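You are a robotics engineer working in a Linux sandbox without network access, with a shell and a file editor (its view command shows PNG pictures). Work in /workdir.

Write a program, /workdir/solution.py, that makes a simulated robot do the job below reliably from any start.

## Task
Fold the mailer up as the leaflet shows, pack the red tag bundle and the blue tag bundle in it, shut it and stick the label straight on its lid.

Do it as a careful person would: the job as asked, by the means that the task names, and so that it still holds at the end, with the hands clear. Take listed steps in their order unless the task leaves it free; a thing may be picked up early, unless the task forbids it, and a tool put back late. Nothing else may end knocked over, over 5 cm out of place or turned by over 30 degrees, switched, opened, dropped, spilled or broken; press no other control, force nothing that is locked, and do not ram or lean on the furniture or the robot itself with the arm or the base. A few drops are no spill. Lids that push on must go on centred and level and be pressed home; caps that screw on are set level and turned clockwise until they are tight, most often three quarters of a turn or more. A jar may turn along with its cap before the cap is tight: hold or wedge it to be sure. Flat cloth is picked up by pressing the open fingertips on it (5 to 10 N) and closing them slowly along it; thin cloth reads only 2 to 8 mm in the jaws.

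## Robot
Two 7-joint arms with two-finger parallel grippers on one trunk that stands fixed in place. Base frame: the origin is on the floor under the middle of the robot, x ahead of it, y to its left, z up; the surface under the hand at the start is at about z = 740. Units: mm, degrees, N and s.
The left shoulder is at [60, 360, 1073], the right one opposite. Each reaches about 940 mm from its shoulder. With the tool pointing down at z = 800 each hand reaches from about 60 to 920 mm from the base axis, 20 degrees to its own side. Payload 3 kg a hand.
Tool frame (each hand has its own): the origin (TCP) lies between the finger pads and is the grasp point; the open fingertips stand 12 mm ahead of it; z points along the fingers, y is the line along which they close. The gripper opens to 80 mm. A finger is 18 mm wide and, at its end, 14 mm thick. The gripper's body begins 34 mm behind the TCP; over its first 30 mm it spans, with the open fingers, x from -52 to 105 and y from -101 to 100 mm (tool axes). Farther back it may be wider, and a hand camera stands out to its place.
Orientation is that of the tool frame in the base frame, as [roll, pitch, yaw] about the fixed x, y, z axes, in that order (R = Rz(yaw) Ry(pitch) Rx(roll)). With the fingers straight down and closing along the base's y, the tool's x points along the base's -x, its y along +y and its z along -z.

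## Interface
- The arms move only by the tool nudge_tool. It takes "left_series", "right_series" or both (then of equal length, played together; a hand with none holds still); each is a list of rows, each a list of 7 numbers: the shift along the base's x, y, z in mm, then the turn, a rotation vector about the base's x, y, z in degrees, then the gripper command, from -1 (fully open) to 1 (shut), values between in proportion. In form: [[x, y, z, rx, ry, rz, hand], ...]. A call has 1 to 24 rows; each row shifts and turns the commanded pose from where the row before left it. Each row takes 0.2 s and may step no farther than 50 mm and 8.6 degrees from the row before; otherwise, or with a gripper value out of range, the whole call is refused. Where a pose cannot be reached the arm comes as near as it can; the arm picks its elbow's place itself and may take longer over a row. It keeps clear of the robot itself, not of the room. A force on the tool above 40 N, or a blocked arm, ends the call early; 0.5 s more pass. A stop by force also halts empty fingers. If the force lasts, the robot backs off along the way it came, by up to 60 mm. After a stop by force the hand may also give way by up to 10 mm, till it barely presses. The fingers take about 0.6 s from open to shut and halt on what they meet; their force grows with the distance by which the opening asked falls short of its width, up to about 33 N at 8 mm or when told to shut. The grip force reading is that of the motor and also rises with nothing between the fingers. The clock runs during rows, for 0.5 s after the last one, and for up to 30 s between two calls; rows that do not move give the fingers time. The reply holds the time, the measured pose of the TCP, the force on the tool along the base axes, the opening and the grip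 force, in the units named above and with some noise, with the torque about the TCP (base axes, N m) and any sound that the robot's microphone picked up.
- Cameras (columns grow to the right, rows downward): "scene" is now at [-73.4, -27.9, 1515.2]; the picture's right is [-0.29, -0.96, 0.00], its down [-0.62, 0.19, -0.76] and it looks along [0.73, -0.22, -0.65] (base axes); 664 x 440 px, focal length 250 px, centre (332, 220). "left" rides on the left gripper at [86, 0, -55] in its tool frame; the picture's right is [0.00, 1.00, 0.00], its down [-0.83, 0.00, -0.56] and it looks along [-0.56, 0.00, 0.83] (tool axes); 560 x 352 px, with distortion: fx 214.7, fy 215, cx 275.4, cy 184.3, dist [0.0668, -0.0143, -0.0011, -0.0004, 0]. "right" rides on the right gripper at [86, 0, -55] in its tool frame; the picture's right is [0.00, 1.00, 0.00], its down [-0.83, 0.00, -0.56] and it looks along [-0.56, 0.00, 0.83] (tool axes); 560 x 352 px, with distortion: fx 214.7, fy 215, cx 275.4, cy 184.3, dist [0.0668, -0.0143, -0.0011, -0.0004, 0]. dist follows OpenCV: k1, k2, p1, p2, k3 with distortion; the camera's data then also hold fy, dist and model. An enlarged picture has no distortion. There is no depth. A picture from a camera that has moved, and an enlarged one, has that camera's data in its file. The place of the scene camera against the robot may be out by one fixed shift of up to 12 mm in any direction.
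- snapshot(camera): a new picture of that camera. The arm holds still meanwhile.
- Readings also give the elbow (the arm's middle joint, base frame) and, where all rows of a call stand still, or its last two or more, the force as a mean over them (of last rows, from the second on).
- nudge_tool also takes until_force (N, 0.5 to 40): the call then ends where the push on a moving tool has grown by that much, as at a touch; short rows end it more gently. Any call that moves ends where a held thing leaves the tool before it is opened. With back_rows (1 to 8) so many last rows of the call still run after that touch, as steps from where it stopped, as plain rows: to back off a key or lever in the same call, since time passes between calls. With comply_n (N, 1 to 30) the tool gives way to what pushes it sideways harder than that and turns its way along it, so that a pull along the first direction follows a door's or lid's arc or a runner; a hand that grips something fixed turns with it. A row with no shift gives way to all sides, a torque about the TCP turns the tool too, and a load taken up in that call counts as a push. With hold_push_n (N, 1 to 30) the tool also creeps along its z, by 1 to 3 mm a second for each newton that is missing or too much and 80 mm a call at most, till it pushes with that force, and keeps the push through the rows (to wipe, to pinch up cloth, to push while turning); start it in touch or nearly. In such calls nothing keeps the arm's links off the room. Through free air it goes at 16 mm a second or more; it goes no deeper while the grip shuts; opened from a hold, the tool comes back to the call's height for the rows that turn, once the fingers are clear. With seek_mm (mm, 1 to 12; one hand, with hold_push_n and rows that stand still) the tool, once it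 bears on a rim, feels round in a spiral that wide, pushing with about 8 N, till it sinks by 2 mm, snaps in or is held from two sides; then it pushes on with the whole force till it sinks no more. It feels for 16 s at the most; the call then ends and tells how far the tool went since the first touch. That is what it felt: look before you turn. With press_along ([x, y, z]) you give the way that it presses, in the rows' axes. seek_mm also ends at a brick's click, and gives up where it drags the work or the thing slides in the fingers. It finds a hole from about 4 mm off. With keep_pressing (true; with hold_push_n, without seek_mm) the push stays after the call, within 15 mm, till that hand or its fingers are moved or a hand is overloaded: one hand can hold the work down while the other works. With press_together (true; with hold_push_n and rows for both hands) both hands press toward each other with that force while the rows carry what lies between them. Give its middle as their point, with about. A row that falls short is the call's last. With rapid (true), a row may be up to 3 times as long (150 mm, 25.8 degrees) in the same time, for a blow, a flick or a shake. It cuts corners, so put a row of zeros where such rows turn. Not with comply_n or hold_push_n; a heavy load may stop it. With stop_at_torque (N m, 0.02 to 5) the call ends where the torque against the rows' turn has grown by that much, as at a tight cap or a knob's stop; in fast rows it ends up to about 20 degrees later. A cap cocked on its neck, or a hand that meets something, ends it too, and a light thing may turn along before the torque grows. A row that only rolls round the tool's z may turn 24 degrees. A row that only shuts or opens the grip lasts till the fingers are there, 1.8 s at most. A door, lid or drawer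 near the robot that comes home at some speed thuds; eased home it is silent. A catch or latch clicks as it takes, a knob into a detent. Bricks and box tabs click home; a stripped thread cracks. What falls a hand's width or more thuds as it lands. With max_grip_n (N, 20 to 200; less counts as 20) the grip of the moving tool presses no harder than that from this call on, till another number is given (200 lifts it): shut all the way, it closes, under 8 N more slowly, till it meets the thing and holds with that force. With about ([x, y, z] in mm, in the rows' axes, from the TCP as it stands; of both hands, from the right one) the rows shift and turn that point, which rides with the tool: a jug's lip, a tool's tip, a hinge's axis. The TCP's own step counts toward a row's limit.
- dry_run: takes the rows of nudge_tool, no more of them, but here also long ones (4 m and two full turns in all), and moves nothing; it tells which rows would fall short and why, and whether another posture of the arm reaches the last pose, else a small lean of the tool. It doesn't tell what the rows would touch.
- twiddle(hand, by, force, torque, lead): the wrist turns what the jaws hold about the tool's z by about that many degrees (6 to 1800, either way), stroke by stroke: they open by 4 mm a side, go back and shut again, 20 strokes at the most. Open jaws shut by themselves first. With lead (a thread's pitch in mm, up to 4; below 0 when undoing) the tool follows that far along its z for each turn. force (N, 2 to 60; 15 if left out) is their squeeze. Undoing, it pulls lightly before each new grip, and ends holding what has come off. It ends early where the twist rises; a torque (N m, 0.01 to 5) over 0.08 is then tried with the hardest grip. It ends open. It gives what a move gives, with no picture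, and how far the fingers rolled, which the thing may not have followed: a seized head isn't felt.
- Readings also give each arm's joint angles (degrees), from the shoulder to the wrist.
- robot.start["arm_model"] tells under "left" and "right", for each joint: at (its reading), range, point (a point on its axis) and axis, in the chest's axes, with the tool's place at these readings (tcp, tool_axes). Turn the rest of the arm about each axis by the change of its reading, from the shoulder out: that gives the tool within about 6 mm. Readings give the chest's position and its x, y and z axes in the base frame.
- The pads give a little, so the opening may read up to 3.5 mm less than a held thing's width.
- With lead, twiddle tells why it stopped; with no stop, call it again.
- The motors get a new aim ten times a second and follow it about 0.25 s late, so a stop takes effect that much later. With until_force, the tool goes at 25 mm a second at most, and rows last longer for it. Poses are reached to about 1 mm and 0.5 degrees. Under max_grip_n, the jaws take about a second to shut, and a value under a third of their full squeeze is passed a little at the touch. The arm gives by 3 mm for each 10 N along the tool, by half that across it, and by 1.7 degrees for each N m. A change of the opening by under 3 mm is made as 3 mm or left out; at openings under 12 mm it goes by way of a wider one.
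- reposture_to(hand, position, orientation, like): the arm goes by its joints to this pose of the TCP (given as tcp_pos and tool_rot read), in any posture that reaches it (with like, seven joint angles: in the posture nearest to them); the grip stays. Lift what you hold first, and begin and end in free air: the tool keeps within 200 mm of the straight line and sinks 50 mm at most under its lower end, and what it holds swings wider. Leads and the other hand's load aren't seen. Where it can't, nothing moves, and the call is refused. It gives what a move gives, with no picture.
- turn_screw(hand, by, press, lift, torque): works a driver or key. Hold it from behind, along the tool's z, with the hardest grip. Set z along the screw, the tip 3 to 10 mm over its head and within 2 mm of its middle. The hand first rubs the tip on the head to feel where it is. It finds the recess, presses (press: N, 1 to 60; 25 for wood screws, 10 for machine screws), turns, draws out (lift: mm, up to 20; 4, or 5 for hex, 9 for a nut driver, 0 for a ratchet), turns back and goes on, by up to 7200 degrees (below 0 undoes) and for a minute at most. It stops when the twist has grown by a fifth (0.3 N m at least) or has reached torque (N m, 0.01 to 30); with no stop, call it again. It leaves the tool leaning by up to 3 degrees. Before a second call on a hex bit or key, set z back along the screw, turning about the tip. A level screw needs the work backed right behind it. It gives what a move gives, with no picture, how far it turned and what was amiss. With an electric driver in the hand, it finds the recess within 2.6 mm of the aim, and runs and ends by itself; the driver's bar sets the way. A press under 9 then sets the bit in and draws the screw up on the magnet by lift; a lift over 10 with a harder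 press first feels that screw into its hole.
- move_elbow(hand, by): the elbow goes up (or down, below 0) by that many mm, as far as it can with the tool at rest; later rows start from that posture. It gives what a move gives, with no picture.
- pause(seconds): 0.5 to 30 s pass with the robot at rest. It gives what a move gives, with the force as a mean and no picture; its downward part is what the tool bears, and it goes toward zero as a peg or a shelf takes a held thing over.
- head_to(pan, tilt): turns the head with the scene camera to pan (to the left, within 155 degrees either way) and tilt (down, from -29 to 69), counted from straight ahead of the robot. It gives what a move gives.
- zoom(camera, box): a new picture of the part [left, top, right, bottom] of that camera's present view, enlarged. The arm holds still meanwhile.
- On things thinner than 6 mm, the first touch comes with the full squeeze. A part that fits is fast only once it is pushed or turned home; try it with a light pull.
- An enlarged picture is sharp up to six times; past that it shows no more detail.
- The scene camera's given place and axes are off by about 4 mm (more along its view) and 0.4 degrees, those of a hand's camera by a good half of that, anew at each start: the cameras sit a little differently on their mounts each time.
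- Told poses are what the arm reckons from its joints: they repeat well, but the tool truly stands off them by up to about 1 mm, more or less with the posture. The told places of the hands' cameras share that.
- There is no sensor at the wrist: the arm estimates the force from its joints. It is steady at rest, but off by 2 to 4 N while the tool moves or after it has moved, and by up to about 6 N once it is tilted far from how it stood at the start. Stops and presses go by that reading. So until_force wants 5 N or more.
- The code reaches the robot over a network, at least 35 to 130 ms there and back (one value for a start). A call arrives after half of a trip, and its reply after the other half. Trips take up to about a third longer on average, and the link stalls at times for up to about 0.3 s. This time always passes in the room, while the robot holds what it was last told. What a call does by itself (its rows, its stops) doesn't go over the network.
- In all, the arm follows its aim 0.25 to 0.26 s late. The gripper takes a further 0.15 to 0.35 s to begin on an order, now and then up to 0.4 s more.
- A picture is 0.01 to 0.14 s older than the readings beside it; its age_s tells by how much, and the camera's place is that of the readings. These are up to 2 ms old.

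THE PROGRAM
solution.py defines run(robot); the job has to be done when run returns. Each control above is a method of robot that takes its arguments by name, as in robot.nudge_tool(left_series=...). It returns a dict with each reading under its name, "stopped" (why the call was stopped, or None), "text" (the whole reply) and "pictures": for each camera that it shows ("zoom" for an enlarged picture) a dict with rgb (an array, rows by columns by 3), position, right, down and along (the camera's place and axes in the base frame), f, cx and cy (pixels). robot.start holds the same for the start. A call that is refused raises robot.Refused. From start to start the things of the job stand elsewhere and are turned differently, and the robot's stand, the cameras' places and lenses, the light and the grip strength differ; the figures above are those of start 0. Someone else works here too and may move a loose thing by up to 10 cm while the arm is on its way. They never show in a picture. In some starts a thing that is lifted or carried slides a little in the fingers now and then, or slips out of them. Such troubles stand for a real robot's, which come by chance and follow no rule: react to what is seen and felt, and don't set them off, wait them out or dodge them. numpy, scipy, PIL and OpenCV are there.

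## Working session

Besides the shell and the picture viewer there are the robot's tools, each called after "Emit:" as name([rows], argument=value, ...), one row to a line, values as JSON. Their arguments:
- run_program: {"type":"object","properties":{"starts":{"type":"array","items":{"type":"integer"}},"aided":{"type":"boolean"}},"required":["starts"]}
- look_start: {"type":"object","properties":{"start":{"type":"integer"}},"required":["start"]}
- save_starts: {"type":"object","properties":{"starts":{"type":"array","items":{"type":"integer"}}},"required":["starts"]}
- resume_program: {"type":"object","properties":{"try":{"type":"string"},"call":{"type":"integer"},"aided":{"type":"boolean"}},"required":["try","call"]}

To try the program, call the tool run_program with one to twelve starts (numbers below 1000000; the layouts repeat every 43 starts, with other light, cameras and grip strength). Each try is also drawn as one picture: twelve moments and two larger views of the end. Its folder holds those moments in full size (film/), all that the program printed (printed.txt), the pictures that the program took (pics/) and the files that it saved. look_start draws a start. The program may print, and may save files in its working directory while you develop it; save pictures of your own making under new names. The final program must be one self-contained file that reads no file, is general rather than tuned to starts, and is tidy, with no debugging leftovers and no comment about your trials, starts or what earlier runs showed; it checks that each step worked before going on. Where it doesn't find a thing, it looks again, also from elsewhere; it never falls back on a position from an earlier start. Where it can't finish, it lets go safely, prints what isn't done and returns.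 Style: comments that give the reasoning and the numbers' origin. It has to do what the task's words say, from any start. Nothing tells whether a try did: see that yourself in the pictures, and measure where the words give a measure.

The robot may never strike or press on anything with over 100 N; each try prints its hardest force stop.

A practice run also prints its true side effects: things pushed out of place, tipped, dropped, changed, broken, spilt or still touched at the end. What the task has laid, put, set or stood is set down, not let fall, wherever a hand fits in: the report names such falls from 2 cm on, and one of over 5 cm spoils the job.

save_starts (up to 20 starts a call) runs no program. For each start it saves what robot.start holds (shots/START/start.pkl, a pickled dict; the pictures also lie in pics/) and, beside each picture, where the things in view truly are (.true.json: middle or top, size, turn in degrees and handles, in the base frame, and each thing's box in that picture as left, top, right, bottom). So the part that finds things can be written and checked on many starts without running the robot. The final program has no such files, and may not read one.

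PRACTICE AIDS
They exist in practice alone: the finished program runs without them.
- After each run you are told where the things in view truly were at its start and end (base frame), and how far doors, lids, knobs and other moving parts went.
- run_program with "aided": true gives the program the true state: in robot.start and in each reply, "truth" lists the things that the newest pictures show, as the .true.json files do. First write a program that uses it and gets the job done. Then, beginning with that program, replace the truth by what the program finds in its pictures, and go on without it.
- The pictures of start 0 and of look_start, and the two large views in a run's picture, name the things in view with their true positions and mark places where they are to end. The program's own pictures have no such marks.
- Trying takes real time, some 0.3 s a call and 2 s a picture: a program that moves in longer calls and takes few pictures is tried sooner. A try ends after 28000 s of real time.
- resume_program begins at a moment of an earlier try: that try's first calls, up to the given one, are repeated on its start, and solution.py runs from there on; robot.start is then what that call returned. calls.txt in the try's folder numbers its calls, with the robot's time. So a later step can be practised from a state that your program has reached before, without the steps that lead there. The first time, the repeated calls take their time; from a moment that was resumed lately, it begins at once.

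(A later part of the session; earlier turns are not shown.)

```bash
cd /workdir; cat > solution.py <<'E'
import numpy as np, pickle
from PIL import Image
def run(robot):
    def sv(r,n,k='zoom'):
        p=r['pictures'][k]; Image.fromarray(p['rgb']).save(n+'.png'); print(n,p['rgb'].shape,p['f'],p['cx'],p['cy'])
    print(robot.start.keys())
    print([m for m in dir(robot) if not m.startswith('_')])
    r=robot.nudge_tool(left_series=[[0,30,0,0,0,0,-1]]*4,right_series=[[-20,-35,0,0,0,0,-1]]*8)
    print(r['text'], r.keys(), r['pictures'].keys())
    sv(robot.snapshot(camera='scene'),'a','scene')
    sv(robot.zoom(camera='scene',box=[180,140,310,220]),'b')
    sv(robot.zoom(camera='scene',box=[220,200,380,300]),'c')
    r=robot.nudge_tool(right_series=[[20,35,0,0,0,0,-1]]*8+[[30,20,0,0,0,0,-1]]*8)
    print(r['text'])
    sv(robot.snapshot(camera='right'),'d','right')
    for i,b in enumerate([[100,60,280,200],[200,60,380,200],[300,60,480,200],[100,160,280,300],[200,160,380,300],[300,160,480,300]]):
        sv(robot.zoom(camera='right',box=b),'e%d'%i)
E
python3 -c "
import json
for s in range(43):
  for c in ['scene','right','left']:
    d=json.load(open(f'shots/{s}/pics/000_{c}.true.json'))
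    for k,v in d.items():
      if isinstance(v,list):
        for x in v:
          if x['name'] in('mailer leaflet','head plate','plate rest','stripper plate'): print(s,c,x)
" | head -30
```

```text
2 scene {'name': 'head plate', 'centre': [590.0, 447.0, 758.0], 'size': [194.0, 40.0, 12.0], 'yaw': 0.0, 'tilt': 0, 'foot_top_z': [752.0, 764.0], 'box': [183, 199, 208, 241]}
2 right {'name': 'head plate', 'centre': [590.0, 447.0, 758.0], 'size': [194.0, 40.0, 12.0], 'yaw': 0.0, 'tilt': 0, 'foot_top_z': [752.0, 764.0]}
2 left {'name': 'head plate', 'centre': [590.0, 447.0, 758.0], 'size': [194.0, 40.0, 12.0], 'yaw': 0.0, 'tilt': 0, 'foot_top_z': [752.0, 764.0], 'box': [398, 20, 496, 167]}
4 scene {'name': 'head plate', 'centre': [690.0, 347.0, 758.0], 'size': [194.0, 40.0, 12.0], 'yaw': 0.0, 'tilt': 0, 'foot_top_z': [752.0, 764.0], 'box': [148, 215, 169, 264]}
4 scene {'name': 'plate rest', 'centre': [690.0, 386.0, 746.0], 'size': [140.0, 132.0, 12.0], 'yaw': -90.0, 'tilt': 0, 'foot_top_z': [740.0, 752.0], 'box': [120, 223, 173, 264]}
4 right {'name': 'head plate', 'centre': [690.0, 347.0, 758.0], 'size': [194.0, 40.0, 12.0], 'yaw': 0.0, 'tilt': 0, 'foot_top_z': [752.0, 764.0], 'box': [532, 180, 579, 233]}
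4 right {'name': 'plate rest', 'centre': [690.0, 386.0, 746.0], 'size': [140.0, 132.0, 12.0], 'yaw': -90.0, 'tilt': 0, 'foot_top_z': [740.0, 752.0], 'box': [531, 164, 579, 218]}
4 left {'name': 'head plate', 'centre': [690.0, 347.0, 758.0], 'size': [194.0, 40.0, 12.0], 'yaw': 0.0, 'tilt': 0, 'foot_top_z': [752.0, 764.0], 'box': [360, 116, 429, 227]}
4 left {'name': 'plate rest', 'centre': [690.0, 386.0, 746.0], 'size': [140.0, 132.0, 12.0], 'yaw': -90.0, 'tilt': 0, 'foot_top_z': [740.0, 752.0], 'box': [356, 134, 482, 210]}
10 scene {'name': 'head plate', 'centre': [640.0, 397.0, 758.0], 'size': [194.0, 40.0, 12.0], 'yaw': 0.0, 'tilt': 0, 'foot_top_z': [752.0, 764.0], 'box': [131, 208, 156, 259]}
10 right {'name': 'head plate', 'centre': [640.0, 397.0, 758.0], 'size': [194.0, 40.0, 12.0], 'yaw': 0.0, 'tilt': 0, 'foot_top_z': [752.0, 764.0]}
10 left {'name': 'head plate', 'centre': [640.0, 397.0, 758.0], 'size': [194.0, 40.0, 12.0], 'yaw': 0.0, 'tilt': 0, 'foot_top_z': [752.0, 764.0], 'box': [394, 65, 482, 193]}
11 scene {'name': 'head plate', 'centre': [590.0, 347.0, 758.0], 'size': [194.0, 40.0, 12.0], 'yaw': 0.0, 'tilt': 0, 'foot_top_z': [752.0, 764.0], 'box': [189, 217, 208, 261]}
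11 right {'name': 'head plate', 'centre': [590.0, 347.0, 758.0], 'size': [194.0, 40.0, 12.0], 'yaw': 0.0, 'tilt': 0, 'foot_top_z': [752.0, 764.0]}
11 left {'name': 'head plate', 'centre': [590.0, 347.0, 758.0], 'size': [194.0, 40.0, 12.0], 'yaw': 0.0, 'tilt': 0, 'foot_top_z': [752.0, 764.0], 'box': [411, 37, 526, 191]}
13 scene {'name': 'head plate', 'centre': [690.0, 347.0, 758.0], 'size': [194.0, 40.0, 12.0], 'yaw': 0.0, 'tilt': 0, 'foot_top_z': [752.0, 764.0], 'box': [175, 201, 200, 248]}
13 right {'name': 'head plate', 'centre': [690.0, 347.0, 758.0], 'size': [194.0, 40.0, 12.0], 'yaw': 0.0, 'tilt': 0, 'foot_top_z': [752.0, 764.0], 'box': [559, 214, 579, 237]}
13 left {'name': 'head plate', 'centre': [690.0, 347.0, 758.0], 'size': [194.0, 40.0, 12.0], 'yaw': 0.0, 'tilt': 0, 'foot_top_z': [752.0, 764.0], 'box': [397, 15, 496, 167]}
15 scene {'name': 'head plate', 'centre': [540.0, 447.0, 758.0], 'size': [194.0, 40.0, 12.0], 'yaw': 0.0, 'tilt': 0, 'foot_top_z': [752.0, 764.0], 'box': [152, 218, 179, 269]}
15 right {'name': 'head plate', 'centre': [540.0, 447.0, 758.0], 'size': [194.0, 40.0, 12.0], 'yaw': 0.0, 'tilt': 0, 'foot_top_z': [752.0, 764.0]}
15 left {'name': 'head plate', 'centre': [540.0, 447.0, 758.0], 'size': [194.0, 40.0, 12.0], 'yaw': 0.0, 'tilt': 0, 'foot_top_z': [752.0, 764.0], 'box': [424, -7, 521, 109]}
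16 scene {'name': 'head plate', 'centre': [540.0, 397.0, 758.0], 'size': [194.0, 40.0, 12.0], 'yaw': 0.0, 'tilt': 0, 'foot_top_z': [752.0, 764.0], 'box': [168, 207, 192, 258]}
16 right {'name': 'head plate', 'centre': [540.0, 397.0, 758.0], 'size': [194.0, 40.0, 12.0], 'yaw': 0.0, 'tilt': 0, 'foot_top_z': [752.0, 764.0]}
16 left {'name': 'head plate', 'centre': [540.0, 397.0, 758.0], 'size': [194.0, 40.0, 12.0], 'yaw': 0.0, 'tilt': 0, 'foot_top_z': [752.0, 764.0], 'box': [416, 44, 520, 183]}
20 scene {'name': 'head plate', 'centre': [590.0, 447.0, 758.0], 'size': [194.0, 40.0, 12.0], 'yaw': 0.0, 'tilt': 0, 'foot_top_z': [752.0, 764.0], 'box': [179, 207, 203, 249]}
20 right {'name': 'head plate', 'centre': [590.0, 447.0, 758.0], 'size': [194.0, 40.0, 12.0], 'yaw': 0.0, 'tilt': 0, 'foot_top_z': [752.0, 764.0]}
20 left {'name': 'head plate', 'centre': [590.0, 447.0, 758.0], 'size': [194.0, 40.0, 12.0], 'yaw': 0.0, 'tilt': 0, 'foot_top_z': [752.0, 764.0], 'box': [387, 73, 478, 205]}
29 scene {'name': 'head plate', 'centre': [640.0, 447.0, 758.0], 'size': [194.0, 40.0, 12.0], 'yaw': 0.0, 'tilt': 0, 'foot_top_z': [752.0, 764.0], 'box': [175, 196, 206, 243]}
29 scene {'name': 'plate rest', 'centre': [640.0, 486.0, 746.0], 'size': [140.0, 132.0, 12.0], 'yaw': -90.0, 'tilt': 0, 'foot_top_z': [740.0, 752.0], 'box': [151, 205, 208, 238]}
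29 scene {'name': 'stripper plate', 'centre': [640.0, 525.0, 756.0], 'size': [194.0, 40.0, 8.0], 'yaw': 0.0, 'tilt': 0, 'foot_top_z': [752.0, 760.0], 'box': [149, 198, 183, 243]}Exception ignored on flushing sys.stdout:
BrokenPipeError: [Errno 32] Broken pipe
```

Emit:
run_program(starts=[0], aided=true)

```text
start 0: the program crashed; ended at 0 s after 1 calls; force stops 0; side effects: none; picture: runs/005_start0/film.png
truly, at the start (base frame, mm): mailer middle [629.0, 4.0, 741.0], turned -129.0 degrees; red tag bundle middle [679.0, 325.0, 748.0], turned 60.0 degrees; mailer inside top [632.0, 1.0, 743.0], turned -129.0 degrees; blue tag bundle middle [569.0, 293.0, 748.0], turned 33.0 degrees; label middle [594.0, -340.0, 815.0], turned -71.0 degrees; mailer right back ear middle [624.0, -132.0, 741.0], turned to 0.0 degrees (shut 90.0, open 0.0); mailer right wall top middle [536.0, -112.0, 741.0], turned to 0.0 degrees (shut 90.0, open 0.0); mailer right inner wall middle [516.0, -137.0, 741.0], turned to 0.0 degrees (shut 90.0, open 0.0); mailer right outer wall middle [556.0, -88.0, 741.0], turned to -0.0 degrees (shut 90.0, open 0.0); label feeder middle [632.0, -327.0, 777.0], turned -71.0 degrees; mailer right lid wing middle [696.0, -176.0, 741.0], turned to 0.0 degrees (shut 90.0, open 0.0); mailer right front ear middle [498.0, -30.0, 741.0], turned to -0.0 degrees (shut 90.0, open 0.0); mailer back wall middle [694.0, -48.0, 741.0], turned to -0.0 degrees (shut 90.0, open 0.0); mailer lid middle [757.0, -99.0, 741.0], turned to -0.0 degrees (shut 90.0, open 0.0); mailer front wall middle [565.0, 55.0, 741.0], turned to 0.0 degrees (shut 90.0, open 0.0); mailer tuck flap middle [817.0, -147.0, 741.0], turned to -0.0 degrees (shut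 90.0, open 0.0)
truly, at the end (base frame, mm): mailer middle [629.0, 4.0, 741.0], turned -129.0 degrees; red tag bundle middle [679.0, 325.0, 748.0], turned 60.0 degrees; mailer inside top [632.0, 1.0, 743.0], turned -129.0 degrees; blue tag bundle middle [569.0, 293.0, 748.0], turned 33.0 degrees; label middle [594.0, -340.0, 815.0], turned -71.0 degrees; mailer right back ear middle [624.0, -132.0, 741.0], turned to 0.0 degrees (shut 90.0, open 0.0); mailer right wall top middle [536.0, -112.0, 741.0], turned to 0.0 degrees (shut 90.0, open 0.0); mailer right inner wall middle [516.0, -137.0, 741.0], turned to 0.0 degrees (shut 90.0, open 0.0); mailer right outer wall middle [556.0, -88.0, 741.0], turned to -0.0 degrees (shut 90.0, open 0.0); label feeder middle [632.0, -327.0, 777.0], turned -71.0 degrees; mailer right lid wing middle [696.0, -176.0, 741.0], turned to 0.0 degrees (shut 90.0, open 0.0); mailer right front ear middle [498.0, -30.0, 741.0], turned to -0.0 degrees (shut 90.0, open 0.0); mailer back wall middle [694.0, -48.0, 741.0], turned to -0.0 degrees (shut 90.0, open 0.0); mailer lid middle [757.0, -99.0, 741.0], turned to -0.0 degrees (shut 90.0, open 0.0); mailer front wall middle [565.0, 55.0, 741.0], turned to 0.0 degrees (shut 90.0, open 0.0); mailer tuck flap middle [817.0, -147.0, 741.0], turned to -0.0 degrees (shut 90.0, open 0.0)
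truly, parts that move: mailer right back ear turns from 90 (shut) to 0 (open) degrees: 0 at the start, 0 to 0 on the way, 0 at the end; mailer right wall top turns from 90 (shut) to 0 (open) degrees: 0 at the start, 0 to 0 on the way, 0 at the end; mailer right inner wall turns from 90 (shut) to 0 (open) degrees: 0 at the start, 0 to 0 on the way, 0 at the end; mailer right outer wall turns from 90 (shut) to 0 (open) degrees: -0 at the start, -0 to -0 on the way, -0 at the end; mailer right lid wing turns from 90 (shut) to 0 (open) degrees: 0 at the start, 0 to 0 on the way, 0 at the end; mailer right front ear turns from 90 (shut) to 0 (open) degrees: -0 at the start, -0 to -0 on the way, -0 at the end; mailer back wall turns from 90 (shut) to 0 (open) degrees: -0 at the start, -0 to -0 on the way, -0 at the end; mailer lid turns from 90 (shut) to 0 (open) degrees: -0 at the start, -0 to -0 on the way, -0 at the end
dict_keys(['stopped', 'text', 'time_s', 'left_tcp_pos', 'left_tool_rot', 'left_wrist_force', 'left_torque', 'left_gripper_width', 'left_gripper_force', 'left_joint angles', 'left_elbow', 'right_tcp_pos', 'right_tool_rot', 'right_wrist_force', 'right_torque', 'right_gripper_width', 'right_gripper_force', 'right_joint angles', 'right_elbow', 'chest position', 'chest axes', 'head pan, tilt', 'truth', 'pictures', 'arm_model'])
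['Refused', 'start']
Traceback (most recent call last):
  File "solution.py", line 8, in run
    r=robot.nudge_tool(left_series=[[0,30,0,0,0,0,-1]]*4,right_series=[[-20,-35,0,0,0,0,-1]]*8)
Refused: give rows for one hand, or as many for the one as for the other
```

```bash
cd /workdir; sed -i 's/left_series=\[\[0,30,0,0,0,0,-1\]\]\*4/left_series=[[0,15,0,0,0,0,-1]]*8/' solution.py
```

```text
(no output)
```

Emit:
run_program(starts=[0], aided=true)

```text
start 0: the program ran to its end; ended at 9 s after 12 calls; force stops 0; side effects: none; picture: runs/006_start0/film.png
truly, at the start (base frame, mm): mailer middle [629.0, 4.0, 741.0], turned -129.0 degrees; red tag bundle middle [679.0, 325.0, 748.0], turned 60.0 degrees; mailer inside top [632.0, 1.0, 743.0], turned -129.0 degrees; blue tag bundle middle [569.0, 293.0, 748.0], turned 33.0 degrees; label middle [594.0, -340.0, 815.0], turned -71.0 degrees; mailer right back ear middle [624.0, -132.0, 741.0], turned to 0.0 degrees (shut 90.0, open 0.0); mailer right wall top middle [536.0, -112.0, 741.0], turned to 0.0 degrees (shut 90.0, open 0.0); mailer right inner wall middle [516.0, -137.0, 741.0], turned to 0.0 degrees (shut 90.0, open 0.0); mailer right outer wall middle [556.0, -88.0, 741.0], turned to -0.0 degrees (shut 90.0, open 0.0); label feeder middle [632.0, -327.0, 777.0], turned -71.0 degrees; mailer right lid wing middle [696.0, -176.0, 741.0], turned to 0.0 degrees (shut 90.0, open 0.0); mailer right front ear middle [498.0, -30.0, 741.0], turned to -0.0 degrees (shut 90.0, open 0.0); mailer back wall middle [694.0, -48.0, 741.0], turned to -0.0 degrees (shut 90.0, open 0.0); mailer lid middle [757.0, -99.0, 741.0], turned to -0.0 degrees (shut 90.0, open 0.0); mailer front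 wall middle [565.0, 55.0, 741.0], turned to 0.0 degrees (shut 90.0, open 0.0); mailer tuck flap middle [817.0, -147.0, 741.0], turned to -0.0 degrees (shut 90.0, open 0.0)
truly, at the end (base frame, mm): mailer middle [629.0, 4.0, 741.0], turned -129.0 degrees; red tag bundle middle [679.0, 325.0, 748.0], turned 60.0 degrees; mailer inside top [632.0, 1.0, 743.0], turned -129.0 degrees; blue tag bundle middle [569.0, 293.0, 748.0], turned 33.0 degrees; label middle [594.0, -340.0, 815.0], turned -71.0 degrees; mailer leaflet middle [952.0, 56.0, 873.0], turned -84.0 degrees; mailer left lid wing middle [818.0, -23.0, 741.0], turned to 0.0 degrees (shut 90.0, open 0.0); mailer left back ear middle [761.0, 37.0, 741.0], turned to 0.0 degrees (shut 90.0, open 0.0); mailer lid middle [757.0, -99.0, 741.0], turned to -0.0 degrees (shut 90.0, open 0.0); mailer back wall middle [694.0, -48.0, 741.0], turned to -0.0 degrees (shut 90.0, open 0.0); mailer tuck flap middle [817.0, -147.0, 741.0], turned to -0.0 degrees (shut 90.0, open 0.0); mailer left outer wall middle [703.0, 95.0, 741.0], turned to -0.0 degrees (shut 90.0, open 0.0); mailer left wall top middle [723.0, 119.0, 741.0], turned to 0.0 degrees (shut 90.0, open 0.0); mailer right lid wing middle [696.0, -176.0, 741.0], turned to 0.0 degrees (shut 90.0, open 0.0); mailer left inner wall middle [742.0, 144.0, 741.0], turned to 0.0 degrees (shut 90.0, open 0.0); mailer right back ear middle [624.0, -132.0, 741.0], turned to 0.0 degrees (shut 90.0, open 0.0)
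truly, parts that move: mailer right back ear turns from 90 (shut) to 0 (open) degrees: 0 at the start, 0 to 0 on the way, 0 at the end; mailer right wall top turns from 90 (shut) to 0 (open) degrees: 0 at the start, 0 to 0 on the way, 0 at the end; mailer right inner wall turns from 90 (shut) to 0 (open) degrees: 0 at the start, 0 to 0 on the way, 0 at the end; mailer right outer wall turns from 90 (shut) to 0 (open) degrees: -0 at the start, -0 to -0 on the way, -0 at the end; mailer right lid wing turns from 90 (shut) to 0 (open) degrees: 0 at the start, 0 to 0 on the way, 0 at the end; mailer right front ear turns from 90 (shut) to 0 (open) degrees: -0 at the start, -0 to -0 on the way, -0 at the end; mailer back wall turns from 90 (shut) to 0 (open) degrees: -0 at the start, -0 to -0 on the way, -0 at the end; mailer lid turns from 90 (shut) to 0 (open) degrees: -0 at the start, -0 to -0 on the way, -0 at the end
ft_gripper_width: 80.1
left_gripper_force: 0.1
left_joint angles: [-6.5, -8.6, -4.0, 126.9, -0.7, 61.7, -10.1]
left_elbow: [93.0, 370.0, 1398.1]
right_tcp_pos: [420.2, -436.6, 1012.7]
right_tool_rot: [180.0, 0.0, 180.0]
right_wrist_force: [1.0, -0.3, 0.3]
right_torque: [0.09, -0.05, -0.32]
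right_gripper_width: 80.1
right_gripper_force: 0.0
right_joint angles: [-0.3, -28.0, -11.9, 155.5, -7.1, 52.2, -6.5]
right_elbow: [-17.0, -376.1, 1389.9]
left joints allow a turn about the tool's z of: [200.0, -130.0]
right joints allow a turn about the tool's z of: [180.0, -240.0]
chest position: [-0.1, 0.0, 1073.0]
chest axes: [[1.0, 0.0, 0.0001], [0.0, 1.0, 0.0], [-0.0001, 0.0, 1.0]]
head pan, tilt: [-17.1, 40.4] dict_keys(['stopped', 'text', 'time_s', 'left_tcp_pos', 'left_tool_rot', 'left_wrist_force', 'left_torque', 'left_gripper_width', 'left_gripper_force', 'left_joint angles', 'left_elbow', 'right_tcp_pos', 'right_tool_rot', 'right_wrist_force', 'right_torque', 'right_gripper_width', 'right_gripper_force', 'right_joint angles', 'right_elbow', "left joints allow a turn about the tool's z of", "right joints allow a turn about the tool's z of", 'chest position', 'chest axes', 'head pan, tilt', 'truth', 'pictures']) dict_keys([])
a (440, 664, 3) 250.0 332.0 220.0
b (440, 664, 3) 1277.2 776.4 424.3
c (440, 664, 3) 1037.7 464.8 95.5
time_s: 7.6
left_tcp_pos: [550.3, 452.5, 1081.6]
left_tool_rot: [-180.0, 0.0, -180.0]
left_wrist_force: [0.1, -1.0, 0.4]
left_torque: [0.09, 0.01, 0.16]
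left_gripper_width: 80.1
left_gripper_force: 0.1
left_joint angles: [-6.5, -8.7, -4.0, 126.9, -0.7, 61.8, -10.1]
left_elbow: [93.0, 370.0, 1398.1]
right_tcp_pos: [777.4, -24.3, 1011.5]
right_tool_rot: [180.0, 0.0, 180.0]
right_wrist_force: [0.9, -0.6, -0.1]
right_torque: [0.16, 0.17, -0.36]
right_gripper_width: 80.1
right_gripper_force: 0.0
right_joint angles: [23.1, 61.6, 6.1, 30.8, -5.4, 87.8, 26.3]
right_elbow: [347.9, -227.1, 1150.8]
right hand out of reach, approached as far as the arm can: row 15 (row 15: the arm is stretched; short by 15.0 mm and 0.0 degrees)
right joints allow a turn about the tool's z of: [90.0, -240.0]
chest position: [0.0, 0.0, 1073.0]
chest axes: [[1.0, 0.0, 0.0], [0.0, 1.0, 0.0], [0.0, 0.0, 1.0]]
head pan, tilt: [-17.1, 40.4]
d (352, 560, 3) 214.7 275.4 184.3
e0 (350, 560, 3) 547.7 489.8 309.9
e1 (350, 560, 3) 548.0 243.6 309.8
e2 (350, 560, 3) 548.0 -0.9 309.8
e3 (350, 560, 3) 544.8 488.6 61.4
e4 (350, 560, 3) 544.8 243.9 61.4
e5 (350, 560, 3) 545.1 0.7 61.4
```

```bash
cd /workdir; ls -R runs/006_start0 | head -70; cat runs/006_start0/calls.txt
```

```text
runs/006_start0:
a.png
b.png
c.png
calls.txt
d.png
e0.png
e1.png
e2.png
e3.png
e4.png
e5.png
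film
film.png
pics
printed.txt
solution.py

runs/006_start0/film:
00_0s.png
01_0s.png
02_3s.png
03_3s.png
04_3s.png
05_3s.png
06_8s.png
07_8s.png
08_8s.png
09_8s.png
10_9s.png
11_9s.png

runs/006_start0/pics:
000_left.json
000_left.png
000_right.json
000_right.png
000_scene.json
000_scene.png
002_scene.json
002_scene.png
003_zoom.json
003_zoom.png
004_zoom.json
004_zoom.png
006_right.json
006_right.png
007_zoom.json
007_zoom.png
008_zoom.json
008_zoom.png
010_zoom.json
010_zoom.png
011_zoom.json
011_zoom.png
012_zoom.json
012_zoom.png
013_zoom.json
013_zoom.png
1 2.9 s nudge_tool
2 3.0 s snapshot
3 3.2 s zoom
4 3.4 s zoom
5 7.6 s nudge_tool
6 7.6 s snapshot
7 7.8 s zoom
8 8.0 s zoom
9 8.2 s zoom
10 8.4 s zoom
11 8.5 s zoom
12 8.7 s zoom
```

View /workdir/runs/006_start0/b.png

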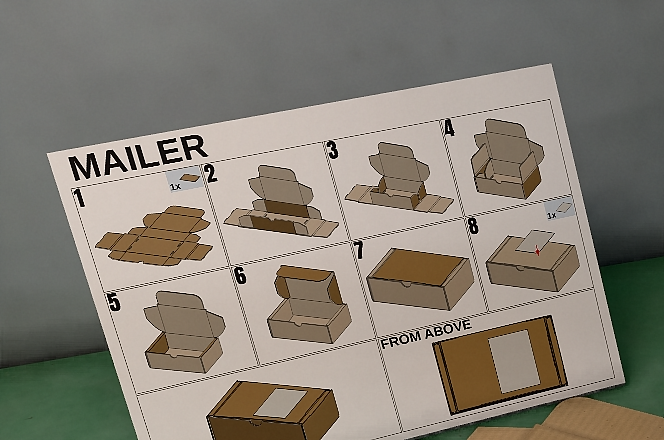

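View /workdir/runs/006_start0/c.png

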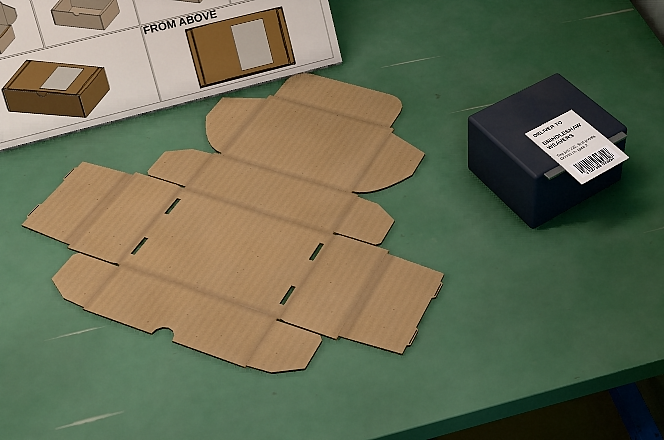

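View /workdir/runs/006_start0/d.png

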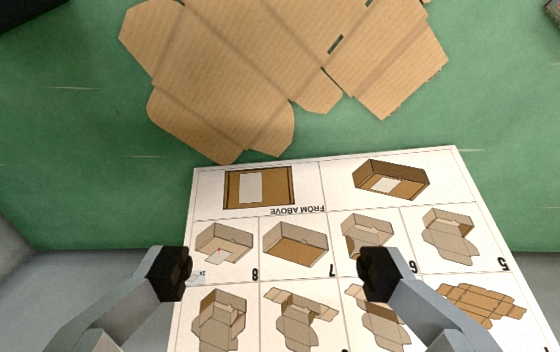

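View /workdir/runs/006_start0/film.png

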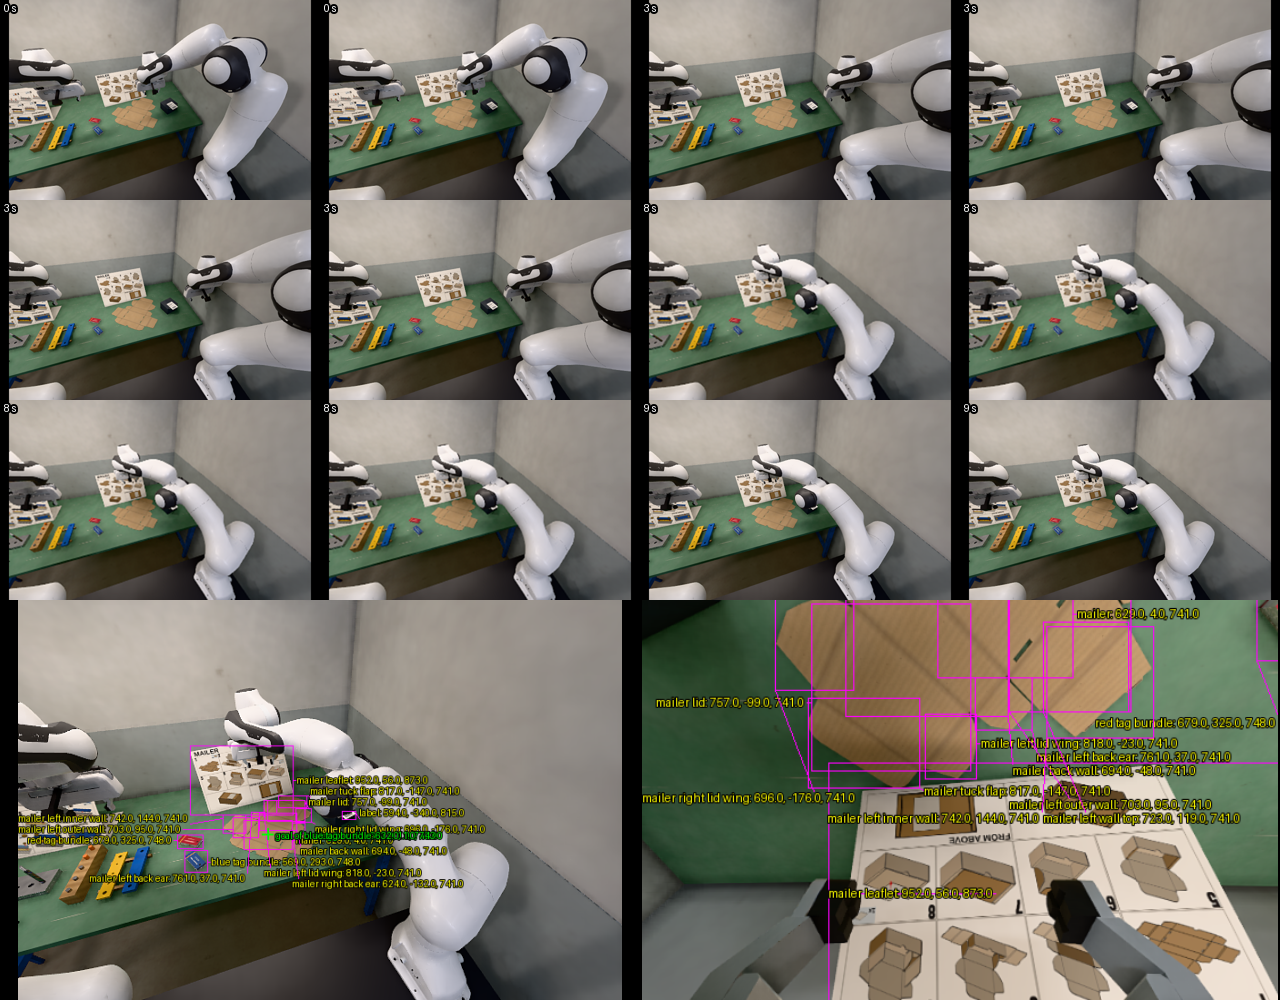

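```bash
cd /workdir; python3 -c "
from PIL import Image
W=Image.new('RGB',(1680,700))
for i in range(6):
    W.paste(Image.open(f'runs/006_start0/e{i}.png'),(560*(i%3),350*(i//3)))
W.rotate(180).save('t.png')
Image.open('runs/006_start0/b.png').resize((1660,1100),Image.LANCZOS).save('t2.png')
"
```

```text
(no output)
```

View /workdir/t.png

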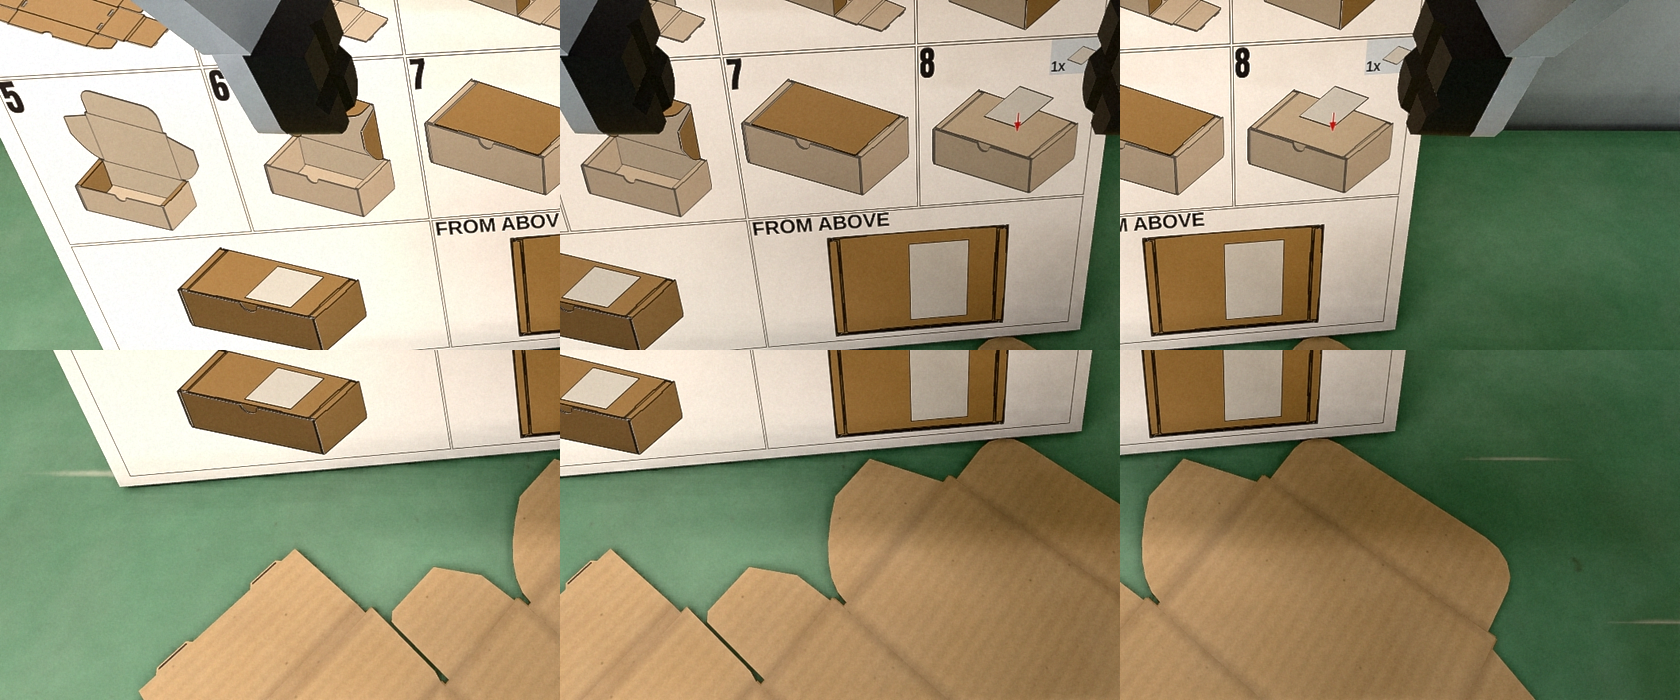

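View /workdir/t2.png

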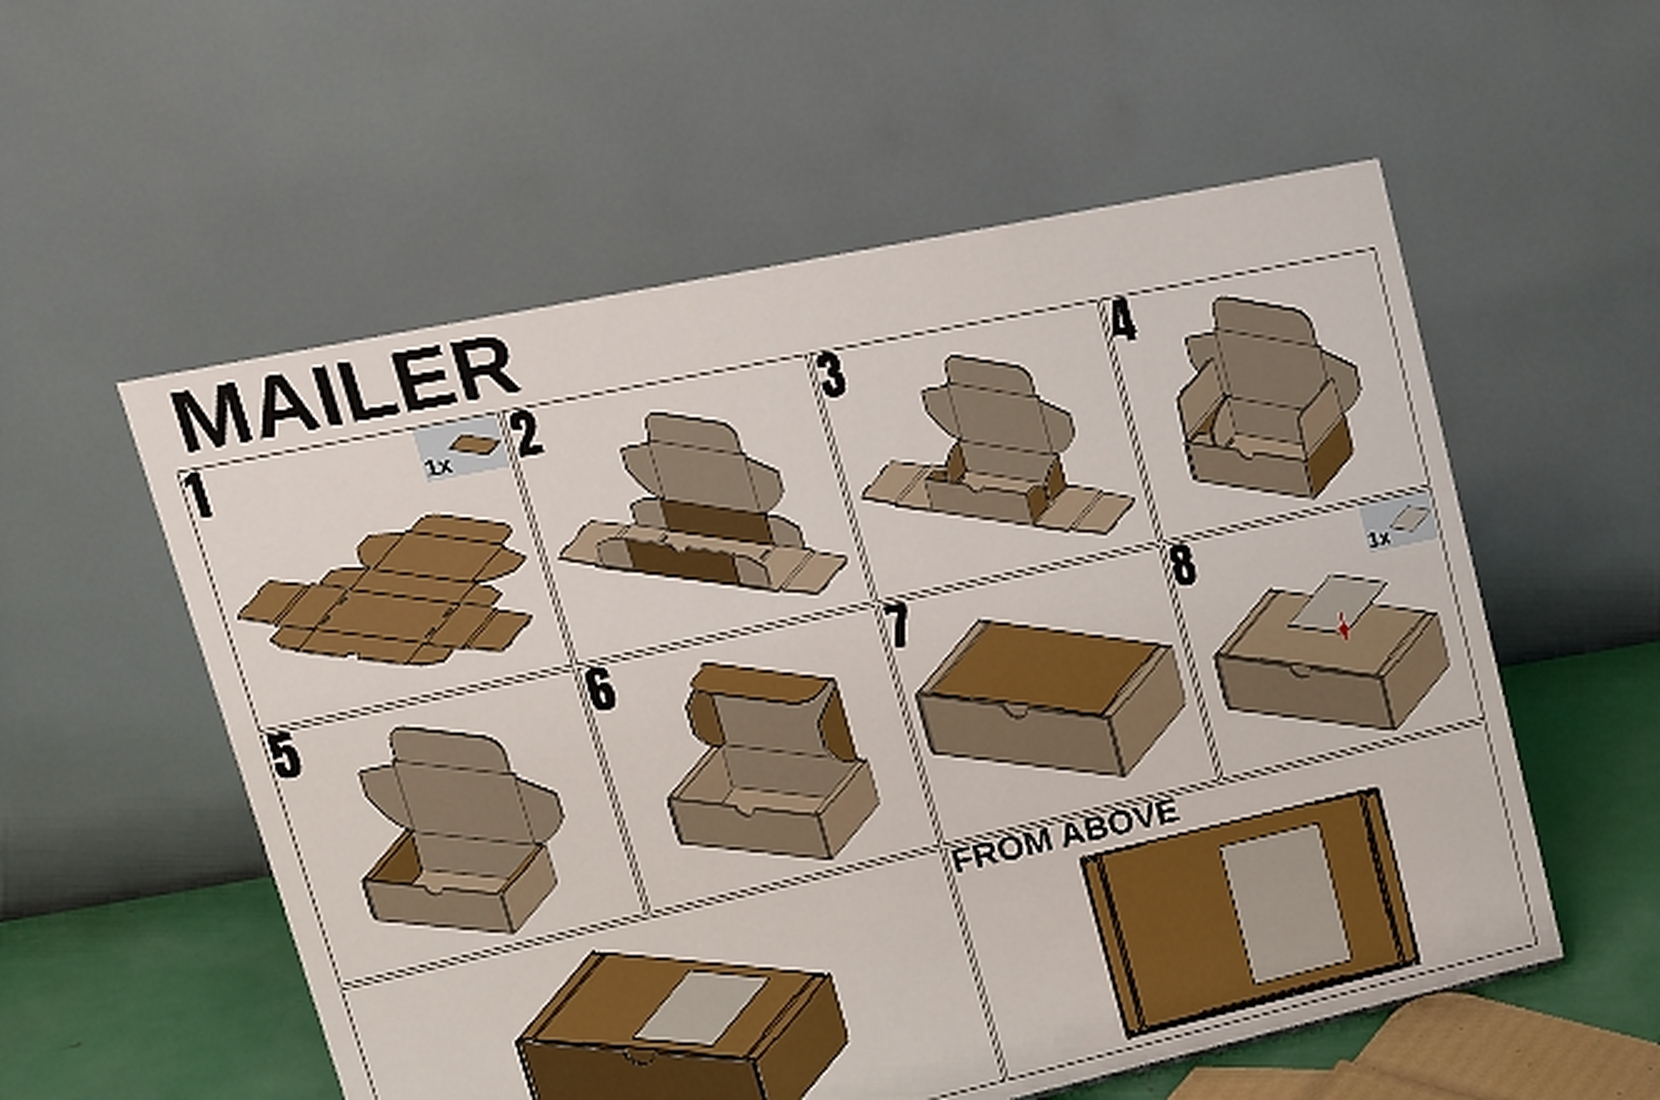

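```bash
cd /workdir; python3 -m pip list 2>/dev/null | head -30; mkdir -p dev; cat > dev/util.py <<'E'
import json,pickle,numpy as np,cv2
from PIL import Image
def truth(s):
    T={}
    for c in ['scene','right','left']:
        d=json.load(open(f'/workdir/shots/{s}/pics/000_{c}.true.json'))
        for k,v in d.items():
            if isinstance(v,list):
                for x in v: T[x['name']]=x
    return T
def start(s): return pickle.load(open(f'/workdir/shots/{s}/start.pkl','rb'))
def loadpic(path):
    d=json.load(open(path.replace('.png','.json')))
    for k in('position','right','down','along','dist'):
        if k in d: d[k]=np.array(d[k],float)
    d['rgb']=np.array(Image.open(path).convert('RGB')); return d
def project(p,X):
    d=np.asarray(X,float)-p['position']
    z=d@p['along']; zz=np.where(z>1,z,np.nan); x=d@p['right']/zz; y=d@p['down']/zz
    if p.get('dist') is not None:
        k1,k2,p1,p2,k3=p['dist']; r2=x*x+y*y; r2=np.where(r2<3.2,r2,np.nan); g=1+k1*r2+k2*r2*r2+k3*r2**3
        x,y=x*g+2*p1*x*y+p2*(r2+2*x*x),y*g+p1*(r2+2*y*y)+2*p2*x*y
    return np.stack([p['cx']+p['f']*x,p['cy']+p.get('fy',p['f'])*y],-1)
def plane(p,o,u,v,w,h):
    J,I=np.meshgrid(np.arange(w),np.arange(h))
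    X=np.array(o,float)+J[...,None]*np.array(u,float)+I[...,None]*np.array(v,float)
    uv=np.nan_to_num(project(p,X),nan=-10).astype(np.float32)
    return cv2.remap(p['rgb'],uv[...,0],uv[...,1],cv2.INTER_LINEAR)
E
cat > dev/geo.py <<'E'
import sys; sys.path.insert(0,'/workdir/dev')
from util import *
from collections import defaultdict
D=defaultdict(list)
for s in range(43):
    T=truth(s); m=T['mailer']; a=np.radians(m['yaw']); R=np.array([[np.cos(a),np.sin(a)],[-np.sin(a),np.cos(a)]])
    for n,x in T.items():
        if n.startswith('mailer') and 'leaflet' not in n:
            for k in('centre','pivot','top'):
                if k in x: D[n,k].append([*(R@(np.array(x[k][:2])-m['centre'][:2])),x[k][2]])
            if 'handles' in x: D[n,'h'].append([*(R@(np.array(x['handles'][0][:2])-m['centre'][:2])),0])
    if 'mailer leaflet' in T: print(s,T['mailer leaflet'])
for k in sorted(D): print(k,len(D[k]),np.mean(D[k],0).round(1),np.std(D[k],0).round(1))
ims=[]
for s in range(43):
    p=start(s)['pictures']['scene']
    im=plane(p,[1200,600,740],[0,-5,0],[-5,0,0],300,200)
    for x in range(200,1201,200): cv2.line(im,(0,(1200-x)//5),(6,(1200-x)//5),(255,255,0))
    cv2.line(im,(120,190),(120,200),(255,255,0))
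    cv2.putText(im,str(s),(10,15),0,.5,(255,0,0),2); ims.append(im)
ims+= [ims[0]*0]*5
for k in range(2):
    Image.fromarray(np.vstack([np.hstack(ims[24*k+6*i:24*k+6*i+6]) for i in range(4)])).save(f'/workdir/t{k}.png')
E
python3 dev/geo.py
```

```text
30 {'name': 'mailer leaflet', 'centre': [771.0, 5.0, 873.0], 'size': [420.0, 193.0, 265.0], 'yaw': -91.0, 'tilt': 0, 'foot_top_z': [740.0, 1005.0], 'box': [-30, 133, 258, 375]}
('mailer', 'centre') 43 [  0.   0. 741.] [0. 0. 0.]
('mailer back wall', 'centre') 20 [1.00e-01 8.27e+01 7.41e+02] [0.6 0.3 0. ]
('mailer back wall', 'pivot') 20 [1.00e-01 5.39e+01 7.41e+02] [0.6 0.3 0. ]
('mailer front wall', 'centre') 22 [-2.00e-01 -8.21e+01  7.41e+02] [0.5 0.4 0. ]
('mailer front wall', 'pivot') 22 [-1.00e-01 -5.40e+01  7.41e+02] [0.5 0.3 0. ]
('mailer inside', 'top') 43 [-1.00e-01  4.00e+00  7.43e+02] [0.5 0.3 0. ]
('mailer left back ear', 'centre') 26 [-108.4   81.5  741. ] [0.6 0.8 0. ]
('mailer left back ear', 'h') 26 [-126.8   77.6    0. ] [0.6 0.8 0. ]
('mailer left back ear', 'pivot') 26 [-84.8  83.4 741. ] [0.7 0.6 0. ]
('mailer left front ear', 'centre') 24 [-108.8  -80.9  741. ] [0.5 0.6 0. ]
('mailer left front ear', 'h') 24 [-127.  -77.    0.] [0.5 0.8 0. ]
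('mailer left front ear', 'pivot') 24 [-85. -83. 741.] [0.5 0.7 0. ]
('mailer left inner wall', 'centre') 34 [-1.801e+02  3.000e-01  7.410e+02] [0.4 0.9 0. ]
('mailer left inner wall', 'h') 34 [-200.4    0.4    0. ] [0.3 1.  0. ]
('mailer left inner wall', 'pivot') 34 [-1.521e+02  3.000e-01  7.410e+02] [0.4 0.8 0. ]
('mailer left lid wing', 'centre') 21 [-97.3 164.5 741. ] [1.  0.8 0. ]
('mailer left lid wing', 'h') 21 [-116.6  175.7    0. ] [1.  0.8 0. ]
('mailer left lid wing', 'pivot') 21 [-76.6 162.1 741. ] [1.  0.5 0. ]
('mailer left outer wall', 'centre') 30 [-1.171e+02  3.000e-01  7.410e+02] [0.4 0.7 0. ]
('mailer left outer wall', 'pivot') 30 [-8.84e+01  1.00e-01  7.41e+02] [0.5 0.7 0. ]
('mailer left wall top', 'centre') 28 [-1.489e+02  2.000e-01  7.410e+02] [0.5 0.8 0. ]
('mailer left wall top', 'pivot') 28 [-1.454e+02  2.000e-01  7.410e+02] [0.4 0.8 0. ]
('mailer lid', 'centre') 17 [4.000e-01 1.636e+02 7.410e+02] [1.  0.5 0. ]
('mailer lid', 'pivot') 17 [2.00e-01 1.11e+02 7.41e+02] [0.8 0.4 0. ]
('mailer right back ear', 'centre') 33 [108.8  80.9 741. ] [0.7 0.6 0. ]
('mailer right back ear', 'h') 33 [127.1  77.1   0. ] [0.6 0.6 0. ]
('mailer right back ear', 'pivot') 33 [ 85.2  83.1 741. ] [0.7 0.6 0. ]
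('mailer right front ear', 'centre') 26 [108.2 -81.3 741. ] [0.5 0.6 0. ]
('mailer right front ear', 'h') 26 [126.6 -77.4   0. ] [0.5 0.7 0. ]
('mailer right front ear', 'pivot') 26 [ 84.7 -83.4 741. ] [0.5 0.4 0. ]
('mailer right inner wall', 'centre') 30 [ 1.801e+02 -3.000e-01  7.410e+02] [0.4 1.  0. ]
('mailer right inner wall', 'h') 30 [200.4  -0.3   0. ] [0.4 1.  0. ]
('mailer right inner wall', 'pivot') 30 [ 1.52e+02 -2.00e-01  7.41e+02] [0.4 0.8 0. ]
('mailer right lid wing', 'centre') 26 [ 98.1 164.  741. ] [1.  0.6 0. ]
('mailer right lid wing', 'h') 26 [117.3 175.2   0. ] [0.9 0.7 0. ]
('mailer right lid wing', 'pivot') 26 [ 77.3 161.7 741. ] [0.9 0.5 0. ]
('mailer right outer wall', 'centre') 33 [ 1.169e+02 -1.000e-01  7.410e+02] [0.4 0.6 0. ]
('mailer right outer wall', 'pivot') 33 [ 8.83e+01 -1.00e-01  7.41e+02] [0.4 0.5 0. ]
('mailer right wall top', 'centre') 34 [ 1.487e+02 -1.000e-01  7.410e+02] [0.4 0.7 0. ]
('mailer right wall top', 'pivot') 34 [ 1.453e+02 -2.000e-01  7.410e+02] [0.5 0.7 0. ]
('mailer tuck flap', 'centre') 17 [  0.9 240.7 741. ] [1.2 0.4 0. ]
('mailer tuck flap', 'h') 17 [  1.  257.8   0. ] [1.2 0.5 0. ]
('mailer tuck flap', 'pivot') 17 [  0.9 215.6 741. ] [1.  0.5 0. ]
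```

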